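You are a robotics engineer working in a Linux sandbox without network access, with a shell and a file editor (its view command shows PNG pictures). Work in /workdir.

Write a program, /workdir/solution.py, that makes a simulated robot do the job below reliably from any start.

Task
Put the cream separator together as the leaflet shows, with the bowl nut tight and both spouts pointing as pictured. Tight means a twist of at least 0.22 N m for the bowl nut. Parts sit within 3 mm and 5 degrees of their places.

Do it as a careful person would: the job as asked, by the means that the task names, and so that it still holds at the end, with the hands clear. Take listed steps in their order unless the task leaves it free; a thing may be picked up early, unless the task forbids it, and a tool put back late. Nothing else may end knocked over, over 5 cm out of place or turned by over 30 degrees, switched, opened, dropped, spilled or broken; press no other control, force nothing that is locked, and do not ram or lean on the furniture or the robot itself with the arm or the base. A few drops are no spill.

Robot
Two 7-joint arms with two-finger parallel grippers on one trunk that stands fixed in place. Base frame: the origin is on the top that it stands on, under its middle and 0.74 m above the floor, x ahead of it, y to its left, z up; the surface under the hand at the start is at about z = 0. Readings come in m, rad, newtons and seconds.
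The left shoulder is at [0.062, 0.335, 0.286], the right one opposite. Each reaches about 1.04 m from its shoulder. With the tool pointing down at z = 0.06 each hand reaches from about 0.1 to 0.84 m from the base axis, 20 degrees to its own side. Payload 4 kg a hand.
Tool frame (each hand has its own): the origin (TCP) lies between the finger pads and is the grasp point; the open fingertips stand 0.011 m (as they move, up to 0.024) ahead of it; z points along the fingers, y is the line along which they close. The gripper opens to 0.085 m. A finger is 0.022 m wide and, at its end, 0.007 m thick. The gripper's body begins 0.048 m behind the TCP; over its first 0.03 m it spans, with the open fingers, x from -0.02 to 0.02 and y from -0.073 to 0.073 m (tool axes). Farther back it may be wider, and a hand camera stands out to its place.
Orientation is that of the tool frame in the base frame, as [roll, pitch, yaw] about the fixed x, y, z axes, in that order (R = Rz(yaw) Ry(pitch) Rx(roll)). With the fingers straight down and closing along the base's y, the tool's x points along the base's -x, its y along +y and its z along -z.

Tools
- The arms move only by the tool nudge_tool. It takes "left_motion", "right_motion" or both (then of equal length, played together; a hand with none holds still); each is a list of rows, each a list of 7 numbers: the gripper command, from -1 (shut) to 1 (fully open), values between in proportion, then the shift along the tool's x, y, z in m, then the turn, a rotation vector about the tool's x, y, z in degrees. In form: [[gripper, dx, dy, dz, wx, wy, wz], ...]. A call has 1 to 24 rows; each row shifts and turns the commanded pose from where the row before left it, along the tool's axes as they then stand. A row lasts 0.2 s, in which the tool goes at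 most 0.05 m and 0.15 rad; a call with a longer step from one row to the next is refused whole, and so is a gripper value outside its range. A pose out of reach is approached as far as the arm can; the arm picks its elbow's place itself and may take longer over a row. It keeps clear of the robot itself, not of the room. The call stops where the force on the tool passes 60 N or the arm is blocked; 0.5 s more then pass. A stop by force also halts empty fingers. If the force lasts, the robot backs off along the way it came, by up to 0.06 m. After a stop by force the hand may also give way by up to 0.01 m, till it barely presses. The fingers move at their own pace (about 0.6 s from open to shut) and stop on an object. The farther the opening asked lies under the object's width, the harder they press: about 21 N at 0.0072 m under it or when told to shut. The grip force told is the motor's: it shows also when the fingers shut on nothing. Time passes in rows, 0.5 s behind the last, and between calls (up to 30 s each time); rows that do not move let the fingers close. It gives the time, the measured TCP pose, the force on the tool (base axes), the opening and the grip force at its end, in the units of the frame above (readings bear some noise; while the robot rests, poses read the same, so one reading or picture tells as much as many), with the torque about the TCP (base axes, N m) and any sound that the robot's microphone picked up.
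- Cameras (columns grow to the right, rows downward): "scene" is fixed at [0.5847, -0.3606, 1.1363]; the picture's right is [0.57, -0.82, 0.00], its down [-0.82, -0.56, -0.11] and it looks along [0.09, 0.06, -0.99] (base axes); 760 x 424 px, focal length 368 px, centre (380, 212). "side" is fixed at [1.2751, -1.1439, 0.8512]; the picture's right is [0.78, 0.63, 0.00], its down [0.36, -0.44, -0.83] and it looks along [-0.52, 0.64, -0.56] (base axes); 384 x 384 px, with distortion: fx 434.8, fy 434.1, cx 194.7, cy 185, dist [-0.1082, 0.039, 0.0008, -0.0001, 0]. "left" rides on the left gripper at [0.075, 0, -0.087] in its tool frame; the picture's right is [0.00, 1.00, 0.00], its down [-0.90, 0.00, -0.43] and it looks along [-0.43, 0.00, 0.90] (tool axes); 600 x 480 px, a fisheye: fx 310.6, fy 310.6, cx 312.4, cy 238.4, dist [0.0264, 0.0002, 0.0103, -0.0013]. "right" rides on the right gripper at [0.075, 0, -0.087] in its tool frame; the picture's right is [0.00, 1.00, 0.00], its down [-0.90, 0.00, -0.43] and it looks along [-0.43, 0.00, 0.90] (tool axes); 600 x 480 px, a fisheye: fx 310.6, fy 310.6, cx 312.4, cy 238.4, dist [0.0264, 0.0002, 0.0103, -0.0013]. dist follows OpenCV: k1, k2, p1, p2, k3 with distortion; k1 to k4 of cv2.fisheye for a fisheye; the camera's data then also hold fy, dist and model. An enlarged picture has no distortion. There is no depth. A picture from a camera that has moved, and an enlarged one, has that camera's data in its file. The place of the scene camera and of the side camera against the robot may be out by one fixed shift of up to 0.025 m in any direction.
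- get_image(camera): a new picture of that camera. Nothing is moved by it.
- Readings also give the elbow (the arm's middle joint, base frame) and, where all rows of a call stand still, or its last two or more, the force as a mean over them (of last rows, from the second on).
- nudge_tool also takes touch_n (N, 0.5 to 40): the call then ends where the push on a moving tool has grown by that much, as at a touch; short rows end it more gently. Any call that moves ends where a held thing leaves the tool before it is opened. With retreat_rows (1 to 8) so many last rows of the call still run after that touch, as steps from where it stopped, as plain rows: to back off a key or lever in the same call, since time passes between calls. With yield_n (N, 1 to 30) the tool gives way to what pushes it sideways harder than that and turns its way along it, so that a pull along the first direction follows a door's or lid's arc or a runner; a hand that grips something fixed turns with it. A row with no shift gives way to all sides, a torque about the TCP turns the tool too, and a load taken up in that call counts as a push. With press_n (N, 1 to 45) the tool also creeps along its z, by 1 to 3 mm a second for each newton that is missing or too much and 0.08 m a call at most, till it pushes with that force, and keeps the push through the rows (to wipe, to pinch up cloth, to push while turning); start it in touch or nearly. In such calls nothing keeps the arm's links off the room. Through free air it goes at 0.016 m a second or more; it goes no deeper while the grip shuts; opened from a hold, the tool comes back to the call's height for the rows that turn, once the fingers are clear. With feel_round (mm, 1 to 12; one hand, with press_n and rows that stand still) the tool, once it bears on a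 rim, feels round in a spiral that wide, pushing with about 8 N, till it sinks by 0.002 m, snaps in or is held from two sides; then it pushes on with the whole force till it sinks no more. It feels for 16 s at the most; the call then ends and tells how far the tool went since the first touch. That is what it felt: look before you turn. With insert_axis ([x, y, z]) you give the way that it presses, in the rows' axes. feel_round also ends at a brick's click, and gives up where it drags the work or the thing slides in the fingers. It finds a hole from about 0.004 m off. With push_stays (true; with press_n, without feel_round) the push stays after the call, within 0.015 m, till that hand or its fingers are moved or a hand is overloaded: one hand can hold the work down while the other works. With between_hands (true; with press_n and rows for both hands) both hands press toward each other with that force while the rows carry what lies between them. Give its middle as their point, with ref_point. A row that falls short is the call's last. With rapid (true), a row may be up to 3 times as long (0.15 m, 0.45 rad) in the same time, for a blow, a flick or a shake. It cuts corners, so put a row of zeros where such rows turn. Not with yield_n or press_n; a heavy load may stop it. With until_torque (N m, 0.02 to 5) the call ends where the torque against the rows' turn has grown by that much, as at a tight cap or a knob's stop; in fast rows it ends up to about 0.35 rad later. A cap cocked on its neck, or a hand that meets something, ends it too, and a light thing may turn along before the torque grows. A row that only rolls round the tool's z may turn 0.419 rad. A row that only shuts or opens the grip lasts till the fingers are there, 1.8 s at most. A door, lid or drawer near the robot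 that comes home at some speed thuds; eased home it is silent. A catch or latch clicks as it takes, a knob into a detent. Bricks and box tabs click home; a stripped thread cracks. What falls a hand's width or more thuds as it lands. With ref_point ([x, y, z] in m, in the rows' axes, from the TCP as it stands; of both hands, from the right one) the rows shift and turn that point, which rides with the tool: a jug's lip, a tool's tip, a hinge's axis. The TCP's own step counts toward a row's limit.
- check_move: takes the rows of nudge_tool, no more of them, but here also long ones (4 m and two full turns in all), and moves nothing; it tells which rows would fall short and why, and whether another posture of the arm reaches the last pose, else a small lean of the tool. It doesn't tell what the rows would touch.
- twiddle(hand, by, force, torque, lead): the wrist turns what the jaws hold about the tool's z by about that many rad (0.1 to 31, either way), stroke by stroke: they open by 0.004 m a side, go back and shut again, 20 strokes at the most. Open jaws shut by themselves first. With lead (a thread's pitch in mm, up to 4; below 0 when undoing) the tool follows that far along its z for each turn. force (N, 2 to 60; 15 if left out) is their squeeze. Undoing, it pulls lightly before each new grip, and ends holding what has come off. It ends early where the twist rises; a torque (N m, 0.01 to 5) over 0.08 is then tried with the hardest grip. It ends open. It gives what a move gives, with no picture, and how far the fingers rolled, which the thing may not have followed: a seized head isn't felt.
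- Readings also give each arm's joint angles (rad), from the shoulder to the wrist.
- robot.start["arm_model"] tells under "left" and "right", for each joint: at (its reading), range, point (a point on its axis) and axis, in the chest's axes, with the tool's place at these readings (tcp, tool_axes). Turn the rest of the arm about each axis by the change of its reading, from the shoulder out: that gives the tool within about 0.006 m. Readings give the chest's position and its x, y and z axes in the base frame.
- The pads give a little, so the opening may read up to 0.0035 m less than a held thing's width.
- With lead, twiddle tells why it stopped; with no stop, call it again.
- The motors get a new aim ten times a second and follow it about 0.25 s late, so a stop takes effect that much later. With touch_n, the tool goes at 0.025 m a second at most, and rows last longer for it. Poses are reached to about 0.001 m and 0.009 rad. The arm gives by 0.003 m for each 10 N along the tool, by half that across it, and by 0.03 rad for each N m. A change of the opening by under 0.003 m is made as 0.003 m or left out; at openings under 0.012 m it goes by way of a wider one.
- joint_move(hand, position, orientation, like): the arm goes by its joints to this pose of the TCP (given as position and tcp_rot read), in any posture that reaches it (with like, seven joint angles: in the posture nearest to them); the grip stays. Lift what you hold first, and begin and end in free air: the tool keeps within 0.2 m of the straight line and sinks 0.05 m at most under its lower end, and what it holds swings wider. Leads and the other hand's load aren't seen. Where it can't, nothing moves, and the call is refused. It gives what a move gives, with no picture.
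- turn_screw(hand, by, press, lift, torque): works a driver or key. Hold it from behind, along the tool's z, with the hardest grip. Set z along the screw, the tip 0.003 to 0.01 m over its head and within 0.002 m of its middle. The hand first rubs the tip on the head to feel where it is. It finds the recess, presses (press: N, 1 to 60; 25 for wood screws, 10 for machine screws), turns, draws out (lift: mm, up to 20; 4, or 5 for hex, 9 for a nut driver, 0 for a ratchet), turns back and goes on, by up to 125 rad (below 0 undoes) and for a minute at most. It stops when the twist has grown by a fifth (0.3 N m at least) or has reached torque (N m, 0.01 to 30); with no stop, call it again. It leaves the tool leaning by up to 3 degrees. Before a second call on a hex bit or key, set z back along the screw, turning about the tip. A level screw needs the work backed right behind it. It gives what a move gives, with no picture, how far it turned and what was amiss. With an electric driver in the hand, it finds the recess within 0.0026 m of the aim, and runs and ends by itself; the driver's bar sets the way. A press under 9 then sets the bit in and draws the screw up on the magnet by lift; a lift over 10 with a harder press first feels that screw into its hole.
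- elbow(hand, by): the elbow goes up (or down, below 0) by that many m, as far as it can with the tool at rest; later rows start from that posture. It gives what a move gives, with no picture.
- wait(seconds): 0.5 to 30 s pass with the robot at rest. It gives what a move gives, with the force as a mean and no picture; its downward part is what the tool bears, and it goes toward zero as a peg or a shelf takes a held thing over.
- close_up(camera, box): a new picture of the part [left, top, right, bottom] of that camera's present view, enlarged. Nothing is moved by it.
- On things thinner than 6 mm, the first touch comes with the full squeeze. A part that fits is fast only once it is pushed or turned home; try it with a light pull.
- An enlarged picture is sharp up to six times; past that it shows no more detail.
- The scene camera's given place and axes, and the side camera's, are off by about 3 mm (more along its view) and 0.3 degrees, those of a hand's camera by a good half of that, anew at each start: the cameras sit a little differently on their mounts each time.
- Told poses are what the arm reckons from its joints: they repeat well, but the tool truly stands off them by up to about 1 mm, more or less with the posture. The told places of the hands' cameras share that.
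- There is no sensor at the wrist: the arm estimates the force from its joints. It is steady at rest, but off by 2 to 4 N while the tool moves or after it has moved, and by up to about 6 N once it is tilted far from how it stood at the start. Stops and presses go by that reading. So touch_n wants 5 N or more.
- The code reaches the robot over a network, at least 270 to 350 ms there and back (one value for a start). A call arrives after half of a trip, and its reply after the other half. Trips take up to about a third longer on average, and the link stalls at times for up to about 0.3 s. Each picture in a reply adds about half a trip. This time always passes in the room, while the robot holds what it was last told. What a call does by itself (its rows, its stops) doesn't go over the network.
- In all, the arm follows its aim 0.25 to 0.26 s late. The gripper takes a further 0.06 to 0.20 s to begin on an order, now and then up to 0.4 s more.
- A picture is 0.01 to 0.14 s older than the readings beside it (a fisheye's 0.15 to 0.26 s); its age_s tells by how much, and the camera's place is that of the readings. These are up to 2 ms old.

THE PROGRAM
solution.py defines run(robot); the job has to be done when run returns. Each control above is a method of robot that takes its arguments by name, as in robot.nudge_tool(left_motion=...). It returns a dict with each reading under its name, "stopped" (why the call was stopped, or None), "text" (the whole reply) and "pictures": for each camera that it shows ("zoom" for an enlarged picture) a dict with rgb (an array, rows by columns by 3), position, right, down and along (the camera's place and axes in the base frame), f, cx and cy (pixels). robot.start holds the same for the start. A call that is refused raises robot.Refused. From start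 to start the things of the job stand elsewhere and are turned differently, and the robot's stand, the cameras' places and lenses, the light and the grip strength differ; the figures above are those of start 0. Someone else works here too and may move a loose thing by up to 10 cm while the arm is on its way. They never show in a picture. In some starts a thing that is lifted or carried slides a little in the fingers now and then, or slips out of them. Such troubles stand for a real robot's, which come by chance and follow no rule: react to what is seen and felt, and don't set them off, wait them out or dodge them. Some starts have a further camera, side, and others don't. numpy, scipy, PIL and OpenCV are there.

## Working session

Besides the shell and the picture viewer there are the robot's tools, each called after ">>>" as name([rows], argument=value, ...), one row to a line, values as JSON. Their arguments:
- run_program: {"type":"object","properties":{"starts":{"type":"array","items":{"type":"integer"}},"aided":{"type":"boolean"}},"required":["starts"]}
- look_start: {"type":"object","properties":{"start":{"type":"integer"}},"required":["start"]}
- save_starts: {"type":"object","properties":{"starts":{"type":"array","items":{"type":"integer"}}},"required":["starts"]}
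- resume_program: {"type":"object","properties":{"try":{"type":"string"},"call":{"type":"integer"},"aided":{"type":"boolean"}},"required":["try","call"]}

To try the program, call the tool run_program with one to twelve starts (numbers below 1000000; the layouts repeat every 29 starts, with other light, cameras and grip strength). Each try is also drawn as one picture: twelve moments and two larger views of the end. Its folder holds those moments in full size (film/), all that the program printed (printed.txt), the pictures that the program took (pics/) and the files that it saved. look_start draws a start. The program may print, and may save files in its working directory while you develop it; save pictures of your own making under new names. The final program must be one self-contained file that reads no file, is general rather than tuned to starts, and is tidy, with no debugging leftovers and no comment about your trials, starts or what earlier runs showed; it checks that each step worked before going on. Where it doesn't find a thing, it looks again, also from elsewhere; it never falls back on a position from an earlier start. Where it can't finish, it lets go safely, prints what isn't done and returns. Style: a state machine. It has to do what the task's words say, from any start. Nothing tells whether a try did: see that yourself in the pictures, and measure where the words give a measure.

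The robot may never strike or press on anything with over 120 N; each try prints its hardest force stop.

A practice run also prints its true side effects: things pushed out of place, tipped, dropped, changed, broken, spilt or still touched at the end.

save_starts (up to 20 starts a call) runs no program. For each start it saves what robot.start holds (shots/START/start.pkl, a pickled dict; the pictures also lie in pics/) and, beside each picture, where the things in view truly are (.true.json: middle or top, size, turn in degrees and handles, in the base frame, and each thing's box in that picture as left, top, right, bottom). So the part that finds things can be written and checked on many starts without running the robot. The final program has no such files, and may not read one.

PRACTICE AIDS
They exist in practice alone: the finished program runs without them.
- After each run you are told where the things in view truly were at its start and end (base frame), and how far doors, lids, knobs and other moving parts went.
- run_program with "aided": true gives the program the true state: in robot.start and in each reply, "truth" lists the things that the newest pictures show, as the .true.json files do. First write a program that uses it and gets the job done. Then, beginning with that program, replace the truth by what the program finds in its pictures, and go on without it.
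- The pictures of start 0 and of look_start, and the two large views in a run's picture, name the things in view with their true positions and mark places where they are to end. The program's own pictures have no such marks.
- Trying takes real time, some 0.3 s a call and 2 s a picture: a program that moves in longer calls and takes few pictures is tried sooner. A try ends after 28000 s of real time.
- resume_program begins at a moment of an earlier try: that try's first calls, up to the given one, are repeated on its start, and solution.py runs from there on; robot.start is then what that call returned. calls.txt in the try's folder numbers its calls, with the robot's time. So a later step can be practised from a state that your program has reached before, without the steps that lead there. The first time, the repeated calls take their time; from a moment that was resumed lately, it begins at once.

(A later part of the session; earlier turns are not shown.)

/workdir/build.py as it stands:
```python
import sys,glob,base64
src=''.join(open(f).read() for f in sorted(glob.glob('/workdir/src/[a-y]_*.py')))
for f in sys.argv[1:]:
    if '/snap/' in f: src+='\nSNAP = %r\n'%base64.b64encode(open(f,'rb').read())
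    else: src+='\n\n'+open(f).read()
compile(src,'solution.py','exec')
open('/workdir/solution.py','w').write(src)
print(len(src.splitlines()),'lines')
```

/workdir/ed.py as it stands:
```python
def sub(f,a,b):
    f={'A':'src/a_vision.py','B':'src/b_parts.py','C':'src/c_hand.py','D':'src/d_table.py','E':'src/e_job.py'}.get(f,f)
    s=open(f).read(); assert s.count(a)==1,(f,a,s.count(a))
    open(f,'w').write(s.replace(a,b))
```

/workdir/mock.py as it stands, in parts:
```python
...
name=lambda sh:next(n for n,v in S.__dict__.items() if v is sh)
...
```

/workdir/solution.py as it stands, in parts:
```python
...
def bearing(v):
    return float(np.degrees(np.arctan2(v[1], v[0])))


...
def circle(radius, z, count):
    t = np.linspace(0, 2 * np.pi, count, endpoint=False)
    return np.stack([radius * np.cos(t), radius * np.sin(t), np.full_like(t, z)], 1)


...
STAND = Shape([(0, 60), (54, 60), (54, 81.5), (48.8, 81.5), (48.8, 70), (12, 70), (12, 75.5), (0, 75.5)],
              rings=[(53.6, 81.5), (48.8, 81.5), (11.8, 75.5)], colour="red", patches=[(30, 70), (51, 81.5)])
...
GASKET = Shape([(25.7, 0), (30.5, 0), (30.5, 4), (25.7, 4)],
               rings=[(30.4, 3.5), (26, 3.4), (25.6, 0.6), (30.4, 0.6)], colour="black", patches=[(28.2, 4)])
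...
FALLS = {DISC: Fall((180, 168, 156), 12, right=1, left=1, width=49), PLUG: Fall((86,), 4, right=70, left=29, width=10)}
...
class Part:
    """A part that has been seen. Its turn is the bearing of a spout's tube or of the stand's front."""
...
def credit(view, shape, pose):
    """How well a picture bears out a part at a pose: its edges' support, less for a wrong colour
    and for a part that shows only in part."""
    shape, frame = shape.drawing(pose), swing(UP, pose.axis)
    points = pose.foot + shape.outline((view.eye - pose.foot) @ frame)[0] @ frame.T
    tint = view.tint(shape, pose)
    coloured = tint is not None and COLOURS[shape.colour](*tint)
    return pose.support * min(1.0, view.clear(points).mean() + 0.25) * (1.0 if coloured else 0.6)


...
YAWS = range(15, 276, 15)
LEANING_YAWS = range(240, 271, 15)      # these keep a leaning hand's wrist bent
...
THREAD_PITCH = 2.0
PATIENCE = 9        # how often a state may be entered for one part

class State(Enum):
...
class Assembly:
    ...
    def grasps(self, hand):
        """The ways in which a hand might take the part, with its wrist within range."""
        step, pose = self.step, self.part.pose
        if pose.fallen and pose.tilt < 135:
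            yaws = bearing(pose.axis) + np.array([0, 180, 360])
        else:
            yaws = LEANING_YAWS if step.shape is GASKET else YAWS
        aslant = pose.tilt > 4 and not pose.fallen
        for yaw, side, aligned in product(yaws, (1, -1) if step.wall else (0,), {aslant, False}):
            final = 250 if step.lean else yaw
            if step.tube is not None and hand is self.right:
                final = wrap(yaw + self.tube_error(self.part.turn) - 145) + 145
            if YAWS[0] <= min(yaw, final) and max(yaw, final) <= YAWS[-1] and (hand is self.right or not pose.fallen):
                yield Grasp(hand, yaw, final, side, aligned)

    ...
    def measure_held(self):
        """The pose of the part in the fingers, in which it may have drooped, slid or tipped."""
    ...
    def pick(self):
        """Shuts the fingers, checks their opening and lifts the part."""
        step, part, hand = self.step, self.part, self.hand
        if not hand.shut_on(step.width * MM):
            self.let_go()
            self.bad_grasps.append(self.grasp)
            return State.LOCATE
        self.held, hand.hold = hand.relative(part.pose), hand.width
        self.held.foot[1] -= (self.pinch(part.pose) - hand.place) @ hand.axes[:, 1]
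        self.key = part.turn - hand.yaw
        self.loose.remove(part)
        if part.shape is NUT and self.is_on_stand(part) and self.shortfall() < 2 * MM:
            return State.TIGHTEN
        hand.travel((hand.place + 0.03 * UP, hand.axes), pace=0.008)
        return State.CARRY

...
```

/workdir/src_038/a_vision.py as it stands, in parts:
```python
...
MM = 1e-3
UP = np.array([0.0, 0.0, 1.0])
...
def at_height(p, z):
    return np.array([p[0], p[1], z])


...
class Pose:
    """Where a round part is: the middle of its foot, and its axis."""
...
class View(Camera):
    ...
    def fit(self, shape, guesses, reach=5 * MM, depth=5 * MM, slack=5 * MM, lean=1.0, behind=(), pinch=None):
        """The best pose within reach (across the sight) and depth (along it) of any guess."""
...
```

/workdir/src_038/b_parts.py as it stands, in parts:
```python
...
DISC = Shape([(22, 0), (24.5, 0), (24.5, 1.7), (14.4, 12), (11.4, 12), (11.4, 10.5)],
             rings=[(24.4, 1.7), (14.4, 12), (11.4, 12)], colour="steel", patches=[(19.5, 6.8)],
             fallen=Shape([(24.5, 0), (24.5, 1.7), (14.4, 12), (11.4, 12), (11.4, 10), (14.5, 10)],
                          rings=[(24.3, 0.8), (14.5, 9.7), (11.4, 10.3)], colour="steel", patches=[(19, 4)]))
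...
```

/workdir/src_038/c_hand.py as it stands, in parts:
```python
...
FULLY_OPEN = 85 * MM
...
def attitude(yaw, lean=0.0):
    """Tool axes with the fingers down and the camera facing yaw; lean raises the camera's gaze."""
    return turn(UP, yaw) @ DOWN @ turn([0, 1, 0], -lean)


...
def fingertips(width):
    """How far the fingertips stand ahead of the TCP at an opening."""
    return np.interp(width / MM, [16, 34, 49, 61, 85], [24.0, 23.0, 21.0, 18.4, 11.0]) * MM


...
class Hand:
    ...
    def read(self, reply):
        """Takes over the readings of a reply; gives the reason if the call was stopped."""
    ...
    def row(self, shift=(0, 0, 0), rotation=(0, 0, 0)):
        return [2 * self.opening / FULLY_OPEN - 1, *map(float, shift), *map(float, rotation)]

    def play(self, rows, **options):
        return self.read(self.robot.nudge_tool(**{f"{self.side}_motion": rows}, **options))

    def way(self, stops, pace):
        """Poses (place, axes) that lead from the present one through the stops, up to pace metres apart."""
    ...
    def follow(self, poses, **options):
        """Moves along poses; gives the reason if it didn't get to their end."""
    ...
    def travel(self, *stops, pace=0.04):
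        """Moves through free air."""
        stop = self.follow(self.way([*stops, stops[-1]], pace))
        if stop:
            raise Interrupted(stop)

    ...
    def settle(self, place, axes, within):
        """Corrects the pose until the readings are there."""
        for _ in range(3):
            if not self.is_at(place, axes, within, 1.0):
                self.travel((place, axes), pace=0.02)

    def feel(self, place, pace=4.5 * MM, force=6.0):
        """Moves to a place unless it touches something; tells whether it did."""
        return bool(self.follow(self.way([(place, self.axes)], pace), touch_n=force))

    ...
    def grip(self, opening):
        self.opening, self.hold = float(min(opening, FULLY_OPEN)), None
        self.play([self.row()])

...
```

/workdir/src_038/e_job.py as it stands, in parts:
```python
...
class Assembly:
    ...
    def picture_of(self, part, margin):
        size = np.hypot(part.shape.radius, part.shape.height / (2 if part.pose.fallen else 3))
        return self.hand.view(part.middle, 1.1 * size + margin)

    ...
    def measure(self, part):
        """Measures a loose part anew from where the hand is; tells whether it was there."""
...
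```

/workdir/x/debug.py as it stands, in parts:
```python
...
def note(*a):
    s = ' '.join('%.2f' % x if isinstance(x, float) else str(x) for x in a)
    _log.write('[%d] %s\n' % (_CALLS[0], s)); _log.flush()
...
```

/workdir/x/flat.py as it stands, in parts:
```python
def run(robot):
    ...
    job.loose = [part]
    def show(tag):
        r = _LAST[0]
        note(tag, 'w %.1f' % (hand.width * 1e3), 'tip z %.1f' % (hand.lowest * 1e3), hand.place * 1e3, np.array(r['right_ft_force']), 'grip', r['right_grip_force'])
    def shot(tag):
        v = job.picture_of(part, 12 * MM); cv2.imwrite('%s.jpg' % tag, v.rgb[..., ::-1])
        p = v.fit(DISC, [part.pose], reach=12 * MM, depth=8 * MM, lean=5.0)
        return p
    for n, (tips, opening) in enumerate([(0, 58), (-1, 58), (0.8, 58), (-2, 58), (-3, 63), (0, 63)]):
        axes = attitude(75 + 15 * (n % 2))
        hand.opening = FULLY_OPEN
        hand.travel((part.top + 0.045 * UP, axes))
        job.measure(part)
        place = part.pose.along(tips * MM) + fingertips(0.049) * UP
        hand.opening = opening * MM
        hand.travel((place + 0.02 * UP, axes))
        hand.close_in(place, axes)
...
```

```bash
cd /workdir && cat runs/039_start8/log.txt | cut -c1-170; ls runs/039_start8
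```

```text
[2]   fit measure DISC d [0.2 0.  0. ] at [ 564.4 -522.1   10. ] tilt 0.3 0.85
[2]   fit measure DISC d [ 0.  0. -0.] at [ 564.4 -522.1   10. ] tilt 0.1 0.83
[4] 0 tips 0.0 open w 58.5 tip z 11.9 [ 564.8 -521.9   30.8] [-1.   1.2  2.2] grip 0.00
[5]   STOP nudge_tool stopped in row 1 (right hand): the held thing left the tool; the commanded pose is now the measured one
[5]   shut w 0.0 tip z 22.1 [ 565.8 -522.7   46.1] [-0.3  1.   1.1] grip 26.60
[6]   fit shot DISC d [10.3 -2.3 -0.5] at [ 574.8 -524.4    9.5] tilt 0.4 0.81
[10]   fit measure DISC d [ 9.3 -1.9  0. ] at [ 573.7 -523.9   10. ] tilt 0.3 0.88
[10]   fit measure DISC d [ 0.  0. -0.] at [ 573.7 -523.9   10. ] tilt 0.2 0.85
[12] 1 tips -1.0 open w 58.1 tip z 11.0 [ 574.  -523.5   30. ] [1.7 0.2 2.2] grip 0.00
[13]   STOP nudge_tool stopped in row 1 (right hand): the held thing left the tool; the commanded pose is now the measured one
[13]   shut w 0.0 tip z 22.0 [ 575.1 -526.1   46. ] [-1.   1.   2.7] grip 26.70
[14]   fit shot DISC d [ 9.3 -0.  -0.1] at [ 583.  -523.9    9.9] tilt 0.4 0.81
[18]   fit measure DISC d [ 4.5 -0.2 -0.1] at [ 578.3 -524.1    9.9] tilt 0.3 0.85
[18]   fit measure DISC d [ 0.  -0.  -0.1] at [ 578.3 -524.1    9.9] tilt 0.1 0.82
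[20] 2 tips 0.8 open w 58.1 tip z 12.9 [ 577.8 -524.    31.9] [-0.7  1.8  1.1] grip 0.00
[21]   STOP nudge_tool stopped in row 1 (right hand): the held thing left the tool; the commanded pose is now the measured one
[21]   shut w 0.0 tip z 21.9 [ 581.3 -525.7   45.9] [-2.2  2.1  8.3] grip 24.10
[22]   fit shot DISC d [  4.4 -12.5  -0.9] at [ 582.7 -536.6    9.1] tilt 2.2 0.15
[26]   fit measure DISC d [ 8.5 -9.8  4.8] at [ 586.8 -533.8   14.8] tilt 3.1 0.12
[26]   fit measure DISC d [12.6 -7.   8.4] at [ 590.9 -531.1   18.4] tilt 33.2 0.23
[26]   fit measure DISC d [12.5  1.1 -1.9] at [ 590.8 -523.    20.1] tilt 159.4 0.15
[28]   touch [ 579.2 -523.8   40.8] [0.1 0.9 2.1]
a0.jpg
a1.jpg
a2.jpg
calls.txt
film
film.png
log.txt
ov
pics
printed.txt
solution.py
```

```bash
cd /workdir && python3 - <<'EOF'
s = open('x/flat.py').read()
i = s.index("    for n, (tips")
s = s[:i] + '''    for n, (extra, opening) in enumerate([(0, 56), (0, 62), (2, 56), (-1, 56), (0, 56), (0, 59)]):
      try:
        axes = attitude(75 + 15 * (n % 2))
        hand.opening = FULLY_OPEN
        hand.travel((part.top + 0.06 * UP, axes))
        v = job.picture_of(part, 25 * MM)
        part.pose = v.fit(DISC, [Pose(at_height(part.pose.foot, 0.01))], reach=25 * MM, depth=0, slack=1 * MM)
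        job.measure(part)
        place = part.pose.foot + fingertips(opening * MM) * UP
        hand.opening = opening * MM
        hand.travel((place + 0.02 * UP, axes))
        hand.settle(place + 0.02 * UP, axes, 1 * MM)
        hand.feel(place + 3 * MM * UP)
        t = hand.feel(place - 8 * MM * UP, 1.5 * MM)
        show('%d extra %.1f open touch %s' % (n, extra, t))
        if extra:
            hand.play([hand.row((0, 0, extra * MM))]); show('  extra')
        hand.grip(0); show('  shut'); shot('a%d' % n)
        if hand.width > 0.04:
            hand.travel((hand.place + 0.010 * UP, axes), pace=0.004); show('  lifted'); shot('b%d' % n)
            hand.travel((hand.place - 0.006 * UP, axes), pace=0.004)
      except Interrupted as e:
        note('  interrupted', e)
      hand.grip(0.06)
      hand.travel((hand.place + 0.03 * UP, hand.axes))
'''
open('x/flat.py', 'w').write(s)
EOF
python3 build.py x/debug.py x/flat.py
```

```text
1792 lines
```

>>> resume_program(try="038_start8", call=177)

```text
start 8: the program crashed; ended at 453 s after 13 calls; force stops 0; side effects: none; picture: runs/040_start8/film.png
truly, at the start (base frame, m): separator stand middle [0.5, -0.19, 0.048], turned 90.0 degrees; bowl bottom middle [0.486, -0.411, 0.054], turned 92.0 degrees; bowl gasket middle [0.653, -0.326, 0.024], turned 92.0 degrees; milk distributor middle [0.489, -0.488, 0.032], turned 92.0 degrees; cone disc middle [0.577, -0.563, 0.029], turned 92.0 degrees; cone disc middle [0.581, -0.641, 0.029], turned 92.0 degrees; cone disc middle [0.574, -0.485, 0.029], turned 92.0 degrees; cone disc middle [0.666, -0.637, 0.029], turned 92.0 degrees; cone disc middle [0.662, -0.559, 0.029], turned 92.0 degrees; cone disc middle [0.659, -0.482, 0.029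], turned 92.0 degrees; copper top disc middle [0.571, -0.407, 0.035], turned 92.0 degrees; bowl hood middle [0.492, -0.566, 0.039], turned 92.0 degrees; skim milk spout middle [0.642, 0.008, 0.033], turned 143.0 degrees; cream spout middle [0.645, 0.174, 0.04], turned -90.0 degrees; float chamber middle [0.466, -0.025, 0.028], turned 95.0 degrees; milk float middle [0.656, -0.404, 0.022], turned 92.0 degrees
truly, at the end (base frame, m): separator stand middle [0.5, -0.19, 0.048], turned 90.0 degrees; bowl bottom middle [0.543, -0.19, 0.12], turned 90.0 degrees; bowl gasket middle [0.543, -0.191, 0.085], turned 96.0 degrees; milk distributor middle [0.543, -0.191, 0.113], turned 92.0 degrees; cone disc middle [0.576, -0.525, 0.016], turned 102.0 degrees; cone disc middle [0.58, -0.641, 0.029], turned 93.0 degrees; cone disc middle [0.665, -0.637, 0.029], turned 93.0 degrees; cone disc middle [0.662, -0.559, 0.029], turned 93.0 degrees; cone disc middle [0.543, -0.191, 0.104], turned 93.0 degrees; copper top disc middle [0.57, -0.407, 0.035], turned 93.0 degrees; bowl hood middle [0.492, -0.566, 0.039], turned 93.0 degrees; skim milk spout middle [0.642, 0.008, 0.033], turned 143.0 degrees; cream spout middle [0.645, 0.174, 0.04], turned -90.0 degrees; float chamber middle [0.466, -0.025, 0.028], turned 95.0 degrees; milk float middle [0.655, -0.403, 0.022], turned 93.0 degrees; milk pan middle [0.468, 0.162, 0.045], turned 95.0 degrees
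Traceback (most recent call last):
  File "solution.py", line 1792, in run
    hand.travel((hand.place + 0.03 * UP, hand.axes))
    ~~~~~~~~~~~^^^^^^^^^^^^^^^^^^^^^^^^^^^^^^^^^^^^^
  File "solution.py", line 707, in travel
    raise Interrupted(stop)
<run_path>.Interrupted: out of reach
```

```bash
cd /workdir && cat runs/040_start8/log.txt | grep -v "fit measure" | cut -c1-170
```

```text
[2]   fit run DISC d [ 0.  -0.1 -0.1] at [ 564.2 -522.2    9.9] tilt 0.2 0.78
[6]   touch [ 564.4 -521.5   29.4] [-0.5  1.7  2.7]
[6] 0 extra 0.0 open touch True w 56.2 tip z 10.0 [ 564.4 -521.5   29.4] [-0.5  1.7  2.7] grip 0.90
[7]   shut w 0.0 tip z 21.5 [ 565.8 -522.7   45.5] [-6.6  3.4 26.3] grip 23.30
[8]   fit shot DISC d [11.2 -2.1 -0.3] at [ 575.3 -524.3    9.7] tilt 0.3 0.76
```

```bash
cd /workdir && python3 - <<'EOF'
s = open('x/flat.py').read()
i = s.index("    for n, (extra")
s = s[:i] + '''    for n, (extra, opening, to) in enumerate([(0, 54, 48), (3, 54, 48), (3, 54, 46), (6, 54, 48), (6, 54, 0), (1.5, 54, 47)]):
      try:
        axes = attitude(75 + 15 * (n % 2))
        hand.opening = FULLY_OPEN
        hand.follow(hand.way([(part.top + 0.06 * UP, axes)], 0.03))
        hand.follow(hand.way([(part.top + 0.06 * UP, axes)], 0.03))
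        v = job.picture_of(part, 25 * MM)
        part.pose = v.fit(DISC, [Pose(at_height(part.pose.foot, 0.01))], reach=25 * MM, depth=0, slack=1 * MM)
        job.measure(part)
        place = part.pose.foot + fingertips(opening * MM) * UP
        hand.opening = opening * MM
        hand.travel((place + 0.02 * UP, axes))
        hand.settle(place + 0.02 * UP, axes, 0.6 * MM)
        t = hand.feel(place - 8 * MM * UP, 2.5 * MM)
        show('%d extra %.1f to %.1f open touch %s' % (n, extra, to, t))
        if extra:
            hand.play([hand.row((0, 0, extra * MM))]); show('  extra')
        hand.grip(to * MM); show('  shut'); shot('a%d' % n)
        if hand.width > 0.04:
            hand.play([hand.row((0, 0, -3 * MM))] * int(4 + extra / 3)); show('  lifted'); shot('b%d' % n)
            hand.grip(0); show('  shut in air'); shot('c%d' % n)
            if hand.width > 0.04: hand.play([hand.row((0, 0, 3 * MM))] * 3)
      except Interrupted as e:
        note('  interrupted', e)
      hand.grip(0.06)
      hand.play([hand.row((0, 0, -0.015))] * 3)
'''
open('x/flat.py', 'w').write(s)
EOF
python3 build.py x/debug.py x/flat.py
```

```text
1793 lines
```

>>> resume_program(try="038_start8", call=177)

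```text
start 8: the program ran to its end; ended at 565 s after 103 calls; force stops 0; side effects: none; picture: runs/041_start8/film.png
truly, at the start (base frame, m): separator stand middle [0.5, -0.19, 0.048], turned 90.0 degrees; bowl bottom middle [0.486, -0.411, 0.054], turned 92.0 degrees; bowl gasket middle [0.653, -0.326, 0.024], turned 92.0 degrees; milk distributor middle [0.489, -0.488, 0.032], turned 92.0 degrees; cone disc middle [0.577, -0.563, 0.029], turned 92.0 degrees; cone disc middle [0.581, -0.641, 0.029], turned 92.0 degrees; cone disc middle [0.574, -0.485, 0.029], turned 92.0 degrees; cone disc middle [0.666, -0.637, 0.029], turned 92.0 degrees; cone disc middle [0.662, -0.559, 0.029], turned 92.0 degrees; cone disc middle [0.659, -0.482, 0.029], turned 92.0 degrees; copper top disc middle [0.571, -0.407, 0.035], turned 92.0 degrees; bowl hood middle [0.492, -0.566, 0.039], turned 92.0 degrees; skim milk spout middle [0.642, 0.008, 0.033], turned 143.0 degrees; cream spout middle [0.645, 0.174, 0.04], turned -90.0 degrees; float chamber middle [0.466, -0.025, 0.028], turned 95.0 degrees; milk float middle [0.656, -0.404, 0.022], turned 92.0 degrees
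truly, at the end (base frame, m): separator stand middle [0.5, -0.19, 0.048], turned 90.0 degrees; bowl bottom middle [0.543, -0.19, 0.12], turned 90.0 degrees; bowl gasket middle [0.543, -0.191, 0.085], turned 96.0 degrees; milk distributor middle [0.543, -0.191, 0.113], turned 92.0 degrees; cone disc middle [0.595, -0.528, 0.016], turned 105.0 degrees; cone disc middle [0.58, -0.641, 0.029], turned 93.0 degrees; cone disc middle [0.665, -0.637, 0.029], turned 93.0 degrees; cone disc middle [0.662, -0.559, 0.029], turned 93.0 degrees; cone disc middle [0.543, -0.191, 0.104], turned 93.0 degrees; copper top disc middle [0.57, -0.407, 0.035], turned 93.0 degrees; bowl hood middle [0.492, -0.566, 0.039], turned 93.0 degrees; skim milk spout middle [0.642, 0.008, 0.033], turned 143.0 degrees; cream spout middle [0.645, 0.174, 0.04], turned -90.0 degrees; float chamber middle [0.466, -0.025, 0.028], turned 95.0 degrees; milk float middle [0.655, -0.403, 0.022], turned 93.0 degrees; milk pan middle [0.468, 0.162, 0.045], turned 95.0 degrees
```

```bash
cd /workdir && cat runs/041_start8/log.txt | grep -v -E "fit (measure|run)|  touch" | cut -c1-150
```

```text
[8] 0 extra 0.0 to 48.0 open touch True w 54.4 tip z 9.9 [ 563.2 -521.9   29.7] [0.  1.  1.2] grip 0.50
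[9]   shut w 48.5 tip z 10.7 [ 564.4 -522.2   31.8] [-0.4  0.5  4.1] grip 1.70
[10]   fit shot DISC d [ 0.7 -0.6 -0.2] at [ 564.6 -522.4    9.8] tilt 0.2 0.80
[11]   lifted w 48.1 tip z 20.6 [ 563.6 -521.9   41.7] [-0.4  0.7 -1.6] grip 0.00
[12]   fit shot DISC d [-0.4  0.  -0.2] at [ 563.5 -521.8    9.8] tilt 0.2 0.86
[13]   shut in air w 0.0 tip z 21.6 [ 563.5 -522.4   45.6] [-1.3  1.3  6.1] grip 26.30
[14]   fit shot DISC d [ 1.6 -0.4 -0.1] at [ 565.5 -522.2    9.9] tilt 0.3 0.70
[23] 1 extra 3.0 to 48.0 open touch True w 54.0 tip z 9.9 [ 564.8 -522.    29.8] [-0.8  1.   1.8] grip 0.10
[24]   extra w 54.4 tip z 9.8 [ 565.1 -522.    29.6] [-1.   1.9  6.3] grip 1.20
[25]   shut w 48.8 tip z 10.0 [ 565.1 -522.4   31. ] [-1.5  1.9  8.1] grip 6.10
[26]   fit shot DISC d [ 0.9 -0.2 -0.4] at [ 565.5 -522.1    9.6] tilt 0.2 0.78
[27]   lifted w 49.2 tip z 20.7 [ 564.6 -522.6   41.7] [-0.3  0.8 -0.8] grip 0.00
[28]   fit shot DISC d [ 0.2  0.  -0.2] at [ 564.8 -521.9    9.8] tilt 0.2 0.84
[29]   shut in air w 0.0 tip z 21.6 [ 564.8 -523.3   45.6] [-1.2  0.2  5.8] grip 23.10
[30]   fit shot DISC d [ 2.9 -0.  -0.2] at [ 567.5 -522.     9.8] tilt 0.2 0.73
[41] 2 extra 3.0 to 46.0 open touch True w 54.4 tip z 10.0 [ 566.8 -521.8   29.8] [0.4 1.  3. ] grip 0.20
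[42]   extra w 54.8 tip z 10.0 [ 567.  -521.8   29.7] [-1.3  1.5  8. ] grip 1.00
[43]   shut w 48.8 tip z 10.2 [ 567.6 -522.1   31.2] [-0.6  2.   8.7] grip 18.00
[44]   fit shot DISC d [ 1.2 -0.4 -0.4] at [ 567.9 -522.4    9.6] tilt 0.2 0.81
[45]   STOP nudge_tool stopped in row 5 (right hand): the held thing left the tool; the commanded pose is now the measured one
[45]   lifted w 46.2 tip z 20.6 [ 566.9 -522.2   42. ] [-0.1  0.6 -0.2] grip 0.20
[46]   fit shot DISC d [-1.5 -0.1 -0.4] at [ 565.1 -522.     9.6] tilt 0.3 0.85
[47]   shut in air w 0.0 tip z 22.0 [ 567.1 -522.4   46. ] [-1.2  0.7  7.2] grip 23.00
[48]   fit shot DISC d [ 8.2 -2.5 -0.4] at [ 574.8 -524.5    9.6] tilt 0.3 0.78
[59] 3 extra 6.0 to 48.0 open touch True w 54.4 tip z 10.2 [ 573.5 -523.4   30. ] [-1.1  0.9  3.4] grip 0.70
[60]   extra w 55.1 tip z 9.9 [ 574.2 -523.4   29.6] [-3.3  2.2 12.3] grip 3.10
[61]   shut w 48.5 tip z 10.1 [ 575.3 -523.6   31.2] [-4.   2.4 14.9] grip 8.60
[62]   fit shot DISC d [ 2.2 -0.4 -0.3] at [ 576.  -524.1    9.7] tilt 0.2 0.76
[63]   STOP nudge_tool stopped in row 6 (right hand): the held thing left the tool; the commanded pose is now the measured one
[63]   lifted w 48.5 tip z 17.8 [ 573.7 -523.7   38.9] [0.3 1.5 0.7] grip 0.00
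[64]   fit shot DISC d [ 1.2 -0.5 -0.2] at [ 575.  -524.3    9.8] tilt 0.2 0.83
[65]   shut in air w 0.0 tip z 21.7 [ 574.1 -525.    45.7] [-4.4  1.4 11. ] grip 23.40
[66]   fit shot DISC d [11.8 -1.3 -0.4] at [ 585.6 -525.     9.6] tilt 0.5 0.80
[74] 4 extra 6.0 to 0.0 open touch True w 54.0 tip z 10.1 [ 587.4 -524.3   30. ] [-0.6  0.4  1.8] grip 0.10
[75]   extra w 54.8 tip z 10.0 [ 587.9 -524.4   29.7] [-3.1  2.5 11.3] grip 3.00
[76]   shut w 48.8 tip z 10.4 [ 588.  -525.2   31.4] [-2.8  2.6 11.9] grip 31.70
[77]   fit shot DISC d [ 1.1 -0.3 -0.1] at [ 587.8 -525.3    9.9] tilt 0.4 0.82
[78]   STOP nudge_tool stopped in row 6 (right hand): the held thing left the tool; the commanded pose is now the measured one
[78]   lifted w 0.0 tip z 21.6 [ 586.8 -526.5   45.6] [-1.8  1.1  0.4] grip 23.80
[79]   fit shot DISC d [ 8.6 -2.5 -0.1] at [ 595.3 -527.5    9.9] tilt 0.3 0.80
[80]   shut in air w 0.0 tip z 21.5 [ 586.9 -526.1   45.5] [-1.8  0.9  0.4] grip 23.30
[81]   fit shot DISC d [ 8.6 -2.7 -0.1] at [ 595.3 -527.7    9.9] tilt 0.3 0.81
[90] 5 extra 1.5 to 47.0 open touch True w 54.4 tip z 10.2 [ 594.5 -526.9   30. ] [-0.4  1.   1.4] grip 0.60
[91]   extra w 54.8 tip z 10.2 [ 594.7 -526.9   29.9] [-1.2  1.8  4.5] grip 0.70
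[92]   shut w 48.8 tip z 10.2 [ 595.3 -527.4   31.2] [ 0.3 -0.1  5.4] grip 31.80
[93]   fit shot DISC d [ 1.3 -0.6  0. ] at [ 596. -528.   10.] tilt 0.3 0.82
[94]   lifted w 48.8 tip z 19.8 [ 594.3 -526.9   40.8] [-0.4  0.4 -1.4] grip 31.80
[95]   fit shot DISC d [0.2 0.4 8.7] at [ 594.9 -527.    18.7] tilt 0.4 0.90
[96]   shut in air w 48.8 tip z 19.5 [ 594.5 -526.9   40.5] [-0.4  0.3 -1.2] grip 31.70
[97]   fit shot DISC d [0.1 0.3 8.7] at [ 594.8 -527.1   18.7] tilt 0.4 0.89
```

```bash
cd /workdir && python3 - <<'EOF'
s = open('x/flat.py').read()
i = s.index("    for n, (extra")
s = s[:i] + '''    hand.opening = FULLY_OPEN
    hand.follow(hand.way([(part.top + 0.04 * UP, attitude(75))], 0.03))
    for n, (yaw, extra) in enumerate(product((75, 82, 90, 97, 105), (1.5, 0.5, 3))):
        axes = attitude(yaw)
        v = job.picture_of(part, 12 * MM)
        part.pose = v.fit(DISC, [Pose(at_height(part.pose.foot, 0.01))], reach=12 * MM, depth=0, slack=0.3 * MM)
        place = at_height(part.pose.foot, 0.01) + fingertips(54 * MM) * UP
        hand.opening = 54 * MM
        hand.follow(hand.way([(place + 0.015 * UP, axes), (place + 0.015 * UP, axes), (place + 0.003 * UP, axes)], 0.008))
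        t = hand.feel(place - 8 * MM * UP, 2.5 * MM)
        rows = [hand.row((0, 0, extra * MM))]
        hand.opening = 47 * MM
        hand.play(rows + [hand.row()])
        show('%d yaw %d extra %.1f shut' % (n, yaw, extra))
        hand.play([hand.row((0, 0, -3 * MM))] * 3); show('     lifted')
        rows = [hand.row((0, 0, 2.5 * MM))] * 2 if _LAST[0]['right_grip_force'] > 10 else []
        hand.opening = 60 * MM
        hand.play(rows + [hand.row(), hand.row((0, 0, -0.015)), hand.row((0, 0, -0.015))])
'''
open('x/flat.py', 'w').write(s)
EOF
python3 build.py x/debug.py x/flat.py
```

```text
1785 lines
```

>>> resume_program(try="038_start8", call=177)

```text
start 8: the program ran to its end; ended at 583 s after 94 calls; force stops 0; side effects: none; picture: runs/042_start8/film.png
truly, at the start (base frame, m): separator stand middle [0.5, -0.19, 0.048], turned 90.0 degrees; bowl bottom middle [0.486, -0.411, 0.054], turned 92.0 degrees; bowl gasket middle [0.653, -0.326, 0.024], turned 92.0 degrees; milk distributor middle [0.489, -0.488, 0.032], turned 92.0 degrees; cone disc middle [0.577, -0.563, 0.029], turned 92.0 degrees; cone disc middle [0.581, -0.641, 0.029], turned 92.0 degrees; cone disc middle [0.574, -0.485, 0.029], turned 92.0 degrees; cone disc middle [0.666, -0.637, 0.029], turned 92.0 degrees; cone disc middle [0.662, -0.559, 0.029], turned 92.0 degrees; cone disc middle [0.659, -0.482, 0.029], turned 92.0 degrees; copper top disc middle [0.571, -0.407, 0.035], turned 92.0 degrees; bowl hood middle [0.492, -0.566, 0.039], turned 92.0 degrees; skim milk spout middle [0.642, 0.008, 0.033], turned 143.0 degrees; cream spout middle [0.645, 0.174, 0.04], turned -90.0 degrees; float chamber middle [0.466, -0.025, 0.028], turned 95.0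 degrees; milk float middle [0.656, -0.404, 0.022], turned 92.0 degrees
truly, at the end (base frame, m): separator stand middle [0.5, -0.19, 0.048], turned 90.0 degrees; bowl bottom middle [0.543, -0.19, 0.12], turned 90.0 degrees; bowl gasket middle [0.543, -0.191, 0.085], turned 96.0 degrees; milk distributor middle [0.543, -0.191, 0.113], turned 92.0 degrees; cone disc middle [0.573, -0.523, 0.016], turned 102.0 degrees; cone disc middle [0.58, -0.641, 0.029], turned 93.0 degrees; cone disc middle [0.665, -0.637, 0.029], turned 93.0 degrees; cone disc middle [0.662, -0.559, 0.029], turned 93.0 degrees; cone disc middle [0.543, -0.191, 0.104], turned 93.0 degrees; copper top disc middle [0.57, -0.407, 0.035], turned 93.0 degrees; bowl hood middle [0.492, -0.566, 0.039], turned 93.0 degrees; skim milk spout middle [0.642, 0.008, 0.033], turned 143.0 degrees; cream spout middle [0.645, 0.174, 0.04], turned -90.0 degrees; float chamber middle [0.466, -0.025, 0.028], turned 95.0 degrees; milk float middle [0.655, -0.403, 0.022], turned 93.0 degrees; milk pan middle [0.468, 0.162, 0.045], turned 95.0 degrees
```

```bash
cd /workdir && cat runs/042_start8/log.txt | grep -v -E "  touch|STOP" | cut -c1-130
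```

```text
[2]   fit run DISC d [-0.4 -0.4 -0.3] at [ 563.8 -522.5    9.7] tilt 0.3 0.86
[5] 0 yaw 75 extra 1.5 shut w 47.7 tip z 11.2 [ 564.5 -523.1   32.4] [0.3 2.8 6. ] grip 1.80
[6]      lifted w 47.4 tip z 18.1 [ 563.7 -522.7   39.3] [ 0.8  1.7 -0.6] grip 0.10
[8]   fit run DISC d [-0.5  0.5 -0.1] at [ 563.3 -522.     9.9] tilt 0.3 0.85
[11] 1 yaw 75 extra 0.5 shut w 44.4 tip z 12.9 [ 564.2 -522.3   34.5] [-2.1  0.5  5.1] grip 4.80
[12]      lifted w 47.4 tip z 18.3 [ 564.2 -522.4   39.5] [-0.4 -0.5 -2.4] grip 0.10
[14]   fit run DISC d [ 1.5 -0.5 -0.1] at [ 564.8 -522.5    9.9] tilt 0.3 0.83
[17] 2 yaw 75 extra 3.0 shut w 48.8 tip z 10.3 [ 565.1 -522.3   31.3] [-2.4  3.1  8.4] grip 18.40
[18]      lifted w 46.6 tip z 14.2 [ 565.  -522.5   35.5] [-1.1  2.1  0.7] grip 0.00
[20]   fit run DISC d [-1.1  0.1 -0.1] at [ 563.7 -522.4    9.9] tilt 0.3 0.84
[23] 3 yaw 82 extra 1.5 shut w 48.8 tip z 10.1 [ 564.7 -523.2   31.1] [-2.3  2.6  4.3] grip 17.90
[24]      lifted w 48.8 tip z 16.3 [ 564.1 -522.2   37.3] [-0.4  4.  -1.3] grip 17.30
[26]   fit run DISC d [ 0.8  0.2 -0. ] at [ 564.5 -522.2   10. ] tilt 0.2 0.87
[29] 4 yaw 82 extra 0.5 shut w 48.8 tip z 10.1 [ 564.7 -522.1   31.1] [1.1 0.7 2.5] grip 18.00
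[30]      lifted w 48.8 tip z 16.9 [ 564.3 -522.4   37.9] [ 1.4 -0.3 -1. ] grip 18.10
[32]   fit run DISC d [0.4 0.1 0.1] at [ 564.9 -522.    10.1] tilt 0.2 0.85
[35] 5 yaw 82 extra 3.0 shut w 48.5 tip z 10.1 [ 567.1 -522.5   31.2] [0.8 1.8 7.4] grip 17.30
[36]      lifted w 48.8 tip z 14.7 [ 564.9 -522.1   35.7] [-2.   0.   0.4] grip 17.10
[38]   fit run DISC d [ 0.7 -0.5 -0. ] at [ 565.6 -522.5   10. ] tilt 0.2 0.88
[41] 6 yaw 90 extra 1.5 shut w 48.5 tip z 10.8 [ 566.7 -523.1   31.9] [-2.1  0.3  6.9] grip 16.80
[42]      lifted w 48.5 tip z 11.1 [ 566.6 -522.6   32.2] [0.  1.5 2.4] grip 1.50
[44]   fit run DISC d [ 1.3 -1.   0. ] at [ 566.9 -523.5   10. ] tilt 0.2 0.85
[47] 7 yaw 90 extra 0.5 shut w 50.3 tip z 11.4 [ 566.3 -523.9   32.1] [-1.   0.9  2.6] grip 0.10
[48]      lifted w 47.7 tip z 20.8 [ 566.4 -524.1   42. ] [0.6 0.9 0.2] grip 0.10
[50]   fit run DISC d [ 0.2 -0.9  0. ] at [ 567.  -524.4   10. ] tilt 0.2 0.85
[53] 8 yaw 90 extra 3.0 shut w 46.2 tip z 11.9 [ 568.  -525.5   33.3] [-1.6  2.   9.3] grip 8.90
[54]      lifted w 46.6 tip z 14.4 [ 566.4 -524.6   35.7] [ 0.   0.9 -0.9] grip 0.00
[56]   fit run DISC d [ 0.2  0.1 -0. ] at [ 567.2 -524.3   10. ] tilt 0.2 0.82
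[59] 9 yaw 97 extra 1.5 shut w 48.8 tip z 10.2 [ 567.8 -524.9   31.2] [0.1 0.7 4.8] grip 17.70
[60]      lifted w 48.8 tip z 16.6 [ 567.1 -525.1   37.6] [-0.3  1.4 -0.5] grip 17.40
[62]   fit run DISC d [0.6 0.  0. ] at [ 567.9 -524.3   10. ] tilt 0.2 0.84
[65] 10 yaw 97 extra 0.5 shut w 48.8 tip z 10.2 [ 568.6 -524.9   31.2] [-1.6  0.1  3.4] grip 17.60
[66]      lifted w 48.8 tip z 17.6 [ 568.5 -524.1   38.6] [ 0.5  1.4 -1.5] grip 17.00
[68]   fit run DISC d [1.  0.1 0.1] at [ 568.8 -524.2   10.1] tilt 0.2 0.82
[71] 11 yaw 97 extra 3.0 shut w 48.8 tip z 10.1 [ 570.  -525.2   31.1] [-1.9  1.   7.1] grip 17.70
[72]      lifted w 48.5 tip z 15.2 [ 569.9 -524.3   36.3] [-0.9  1.3 -1.2] grip 17.00
[74]   fit run DISC d [ 0.8  1.3 -0.1] at [ 569.7 -523.     9.9] tilt 0.3 0.82
[77] 12 yaw 105 extra 1.5 shut w 48.8 tip z 10.1 [ 570.8 -522.3   31.1] [0.2 1.3 5.4] grip 18.80
[78]      lifted w 48.8 tip z 16.2 [ 569.2 -523.2   37.2] [-0.3  0.6 -0.2] grip 19.30
[80]   fit run DISC d [ 0.1  0.1 -0.1] at [ 569.8 -522.9    9.9] tilt 0.3 0.87
[83] 13 yaw 105 extra 0.5 shut w 48.8 tip z 10.3 [ 571.  -523.4   31.3] [-0.2  1.5  1.5] grip 18.40
[84]      lifted w 42.2 tip z 16.8 [ 570.3 -522.6   38.7] [-1.6 -0.6 -2.2] grip 0.10
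[86]   fit run DISC d [ 3.8 -0.5 -0.2] at [ 573.5 -523.4    9.8] tilt 0.3 0.88
[89] 14 yaw 105 extra 3.0 shut w 48.8 tip z 10.2 [ 574.4 -523.5   31.2] [0.6 3.2 7.6] grip 17.20
[90]      lifted w 48.8 tip z 14.8 [ 573.2 -523.1   35.8] [ 1.6  1.7 -1.4] grip 19.20
```

```bash
cd /workdir && python3 - <<'EOF'
from ed import sub
sub('D', '''    and for a part that shows only in part."""
''', '''    and for a part that shows only in part; none for a pose in which it can't be taken."""
    if pose.fallen and shape not in FALLS:
        return 0.0
''')
sub('E', '''        """The ways in which a hand might take the part, with its wrist within range."""
        step, pose = self.step, self.part.pose
        if pose.fallen and pose.tilt < 135:
            yaws = bearing(pose.axis) + np.array([0, 180, 360])
        else:
            yaws = LEANING_YAWS if step.shape is GASKET else YAWS
''', '''        """The ways in which a hand might take the part, with its wrist within range. After
        a grasp that failed, the pads meet the part at places between those tried before."""
        step, pose = self.step, self.part.pose
        if pose.fallen and pose.tilt < 135:
            yaws = bearing(pose.axis) + np.array([0, 180, 360])
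        else:
            yaws = LEANING_YAWS if step.shape is GASKET else np.add(YAWS, 7 * len(self.bad_grasps) % YAWS.step)
''')
sub('E', '''        """Shuts the fingers, checks their opening and lifts the part."""
        step, part, hand = self.step, self.part, self.hand
''', '''        """Shuts the fingers, checks their opening and lifts the part. A disc that lies flat
        offers only its thin rim, on which the fingers close by stages."""
        step, part, hand = self.step, self.part, self.hand
        if part.shape is DISC and not part.is_pegged:
            for opening in (step.width + 5, step.width - 2):
                hand.grip(opening * MM)
''')
sub('E', "PATIENCE = 9        #", "PATIENCE = 12       #")
EOF
python3 - <<'EOF'
s = open('/workdir/x/flat.py').read()
i = s.index("    hand.opening = FULLY_OPEN\n    hand.follow")
s = s[:i] + '''    job.built = [Part(STAND, Pose(np.array([0.543, -0.19, 0.0])), 0.0)]
    job.pegs = [np.array([x, y, 0]) + circle(13 * MM, 35 * MM, 20) for x, y in ((0.577, -0.563), (0.574, -0.485), (0.659, -0.482))]
    job.spots = []
    state = State.LOCATE
    for _ in range(22):
        if state is State.CARRY: break
        job.tries[state] += 1
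        try: state = getattr(job, state.name.lower())()
        except Interrupted: job.failed, state = state, State.RECOVER
    show('end %s' % state.name)
    if job.held: note('held', job.measure_held().foot * 1e3)
'''
open('/workdir/x/flat.py', 'w').write(s)
EOF
cd /workdir && python3 build.py && awk 'length>120' solution.py && timeout 500 python3 mock.py 0.2 11 14 2>&1 | tail -5 | cut -c1-200; python3 build.py x/debug.py x/flat.py
```

```text
1662 lines
11 True t=965 calls=421 ['slip BOTTOM', 'slip DISC', 'force stop', 'jam SKIM', 'askew TANK'] [306, 56]
The separator is assembled.
12 True t=983 calls=428 ['moved DISC', 'slip DISC', 'slip SKIM', 'jam TANK', 'askew PLUG'] [306, 56]
The separator is assembled.
13 True t=990 calls=429 ['jam BOTTOM', 'jam BOTTOM', 'jam BOTTOM', 'jam DISTRIBUTOR', 'slip DISC', 'slip COPPER', 'force stop', 'slip PLUG', 'slip PLUG'] [306, 56]
1785 lines
```

>>> resume_program(try="038_start8", call=177)

```text
start 8: the program ran to its end; ended at 452 s after 13 calls; force stops 0; side effects: separator disc0 is still touched; picture: runs/043_start8/film.png
truly, at the start (base frame, m): separator stand middle [0.5, -0.19, 0.048], turned 90.0 degrees; bowl bottom middle [0.486, -0.411, 0.054], turned 92.0 degrees; bowl gasket middle [0.653, -0.326, 0.024], turned 92.0 degrees; milk distributor middle [0.489, -0.488, 0.032], turned 92.0 degrees; cone disc middle [0.577, -0.563, 0.029], turned 92.0 degrees; cone disc middle [0.581, -0.641, 0.029], turned 92.0 degrees; cone disc middle [0.574, -0.485, 0.029], turned 92.0 degrees; cone disc middle [0.666, -0.637, 0.029], turned 92.0 degrees; cone disc middle [0.662, -0.559, 0.029], turned 92.0 degrees; cone disc middle [0.659, -0.482, 0.029], turned 92.0 degrees; copper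 top disc middle [0.571, -0.407, 0.035], turned 92.0 degrees; bowl hood middle [0.492, -0.566, 0.039], turned 92.0 degrees; skim milk spout middle [0.642, 0.008, 0.033], turned 143.0 degrees; cream spout middle [0.645, 0.174, 0.04], turned -90.0 degrees; float chamber middle [0.466, -0.025, 0.028], turned 95.0 degrees; milk float middle [0.656, -0.404, 0.022], turned 92.0 degrees
truly, at the end (base frame, m): separator stand middle [0.5, -0.19, 0.048], turned 90.0 degrees; bowl bottom middle [0.543, -0.19, 0.12], turned 90.0 degrees; bowl gasket middle [0.543, -0.191, 0.085], turned 96.0 degrees; milk distributor middle [0.543, -0.191, 0.113], turned 92.0 degrees; cone disc middle [0.564, -0.521, 0.043], turned 101.0 degrees; cone disc middle [0.58, -0.64, 0.029], turned 93.0 degrees; cone disc middle [0.665, -0.637, 0.029], turned 93.0 degrees; cone disc middle [0.662, -0.559, 0.029], turned 93.0 degrees; cone disc middle [0.543, -0.191, 0.104], turned 93.0 degrees; copper top disc middle [0.57, -0.407, 0.035], turned 93.0 degrees; bowl hood middle [0.492, -0.566, 0.039], turned 93.0 degrees; skim milk spout middle [0.642, 0.008, 0.033], turned 143.0 degrees; cream spout middle [0.645, 0.174, 0.04], turned -90.0 degrees; float chamber middle [0.466, -0.025, 0.028], turned 95.0 degrees; milk float middle [0.655, -0.403, 0.022], turned 93.0 degrees; milk pan middle [0.468, 0.162, 0.045], turned 95.0 degrees
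```

```bash
cd /workdir && cat runs/043_start8/log.txt | grep -v -E "fit dropped" | cut -c1-140
```

```text
[2]   fit measure DISC d [ 0.2  0.  -0. ] at [ 564.4 -522.1   10. ] tilt 0.2 0.85
[2]   fit measure DISC d [ 0. -0. -0.] at [ 564.4 -522.1   10. ] tilt 0.1 0.84
[2] locate(5) -> APPROACH t=441 right 105 0 False 105.00
[5]   fit approach DISC d [0.2 0.1 0.2] at [ 564.6 -522.    10.2] tilt 0.2 0.80
[5] approach(5) -> PICK t=446
[9] pick(5) -> CARRY t=452 w 48.5 [-12  47  15  86 -15  49 -43]
[9] end CARRY w 48.5 tip z 36.9 [ 564.5 -521.8   58. ] [-1.9  1.  -0.5] grip 31.50
[10]   fit measure_held DISC d [ 0.5  0.2 -0.6] at [ 564.7 -520.4   36.3] tilt 1.7 0.91
[10] held [ 564.7 -520.4   36.3]
```

```bash
cd /workdir && cp -r src src_044 && python3 build.py && awk 'length>120' solution.py; python3 - <<'EOF'
import ast, re
s = open('solution.py').read(); t = ast.parse(s)
names = set()
for n in ast.walk(t):
    if isinstance(n, (ast.FunctionDef, ast.ClassDef)): names.add(n.name)
    if isinstance(n, ast.alias): names.add((n.asname or n.name).split('.')[0])
for n in t.body:
    if isinstance(n, ast.Assign):
        names |= {x.id for x in n.targets if isinstance(x, ast.Name)}
print([n for n in names if len(re.findall(r'\b%s\b' % n, s, re.I)) < 2])
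print(re.findall(r'.*(?:open\(|truth|pickle|print\(|debug|trial|start \d).*', s))
EOF
md5sum solution.py; cp solution.py final_044.py
```

```text
1662 lines
[]
['        print("Not done: " + ", ".join(missing) if missing else "The separator is assembled.")']
bd2efbd0f5950b84e13d5ae9abc192a6  solution.py
```

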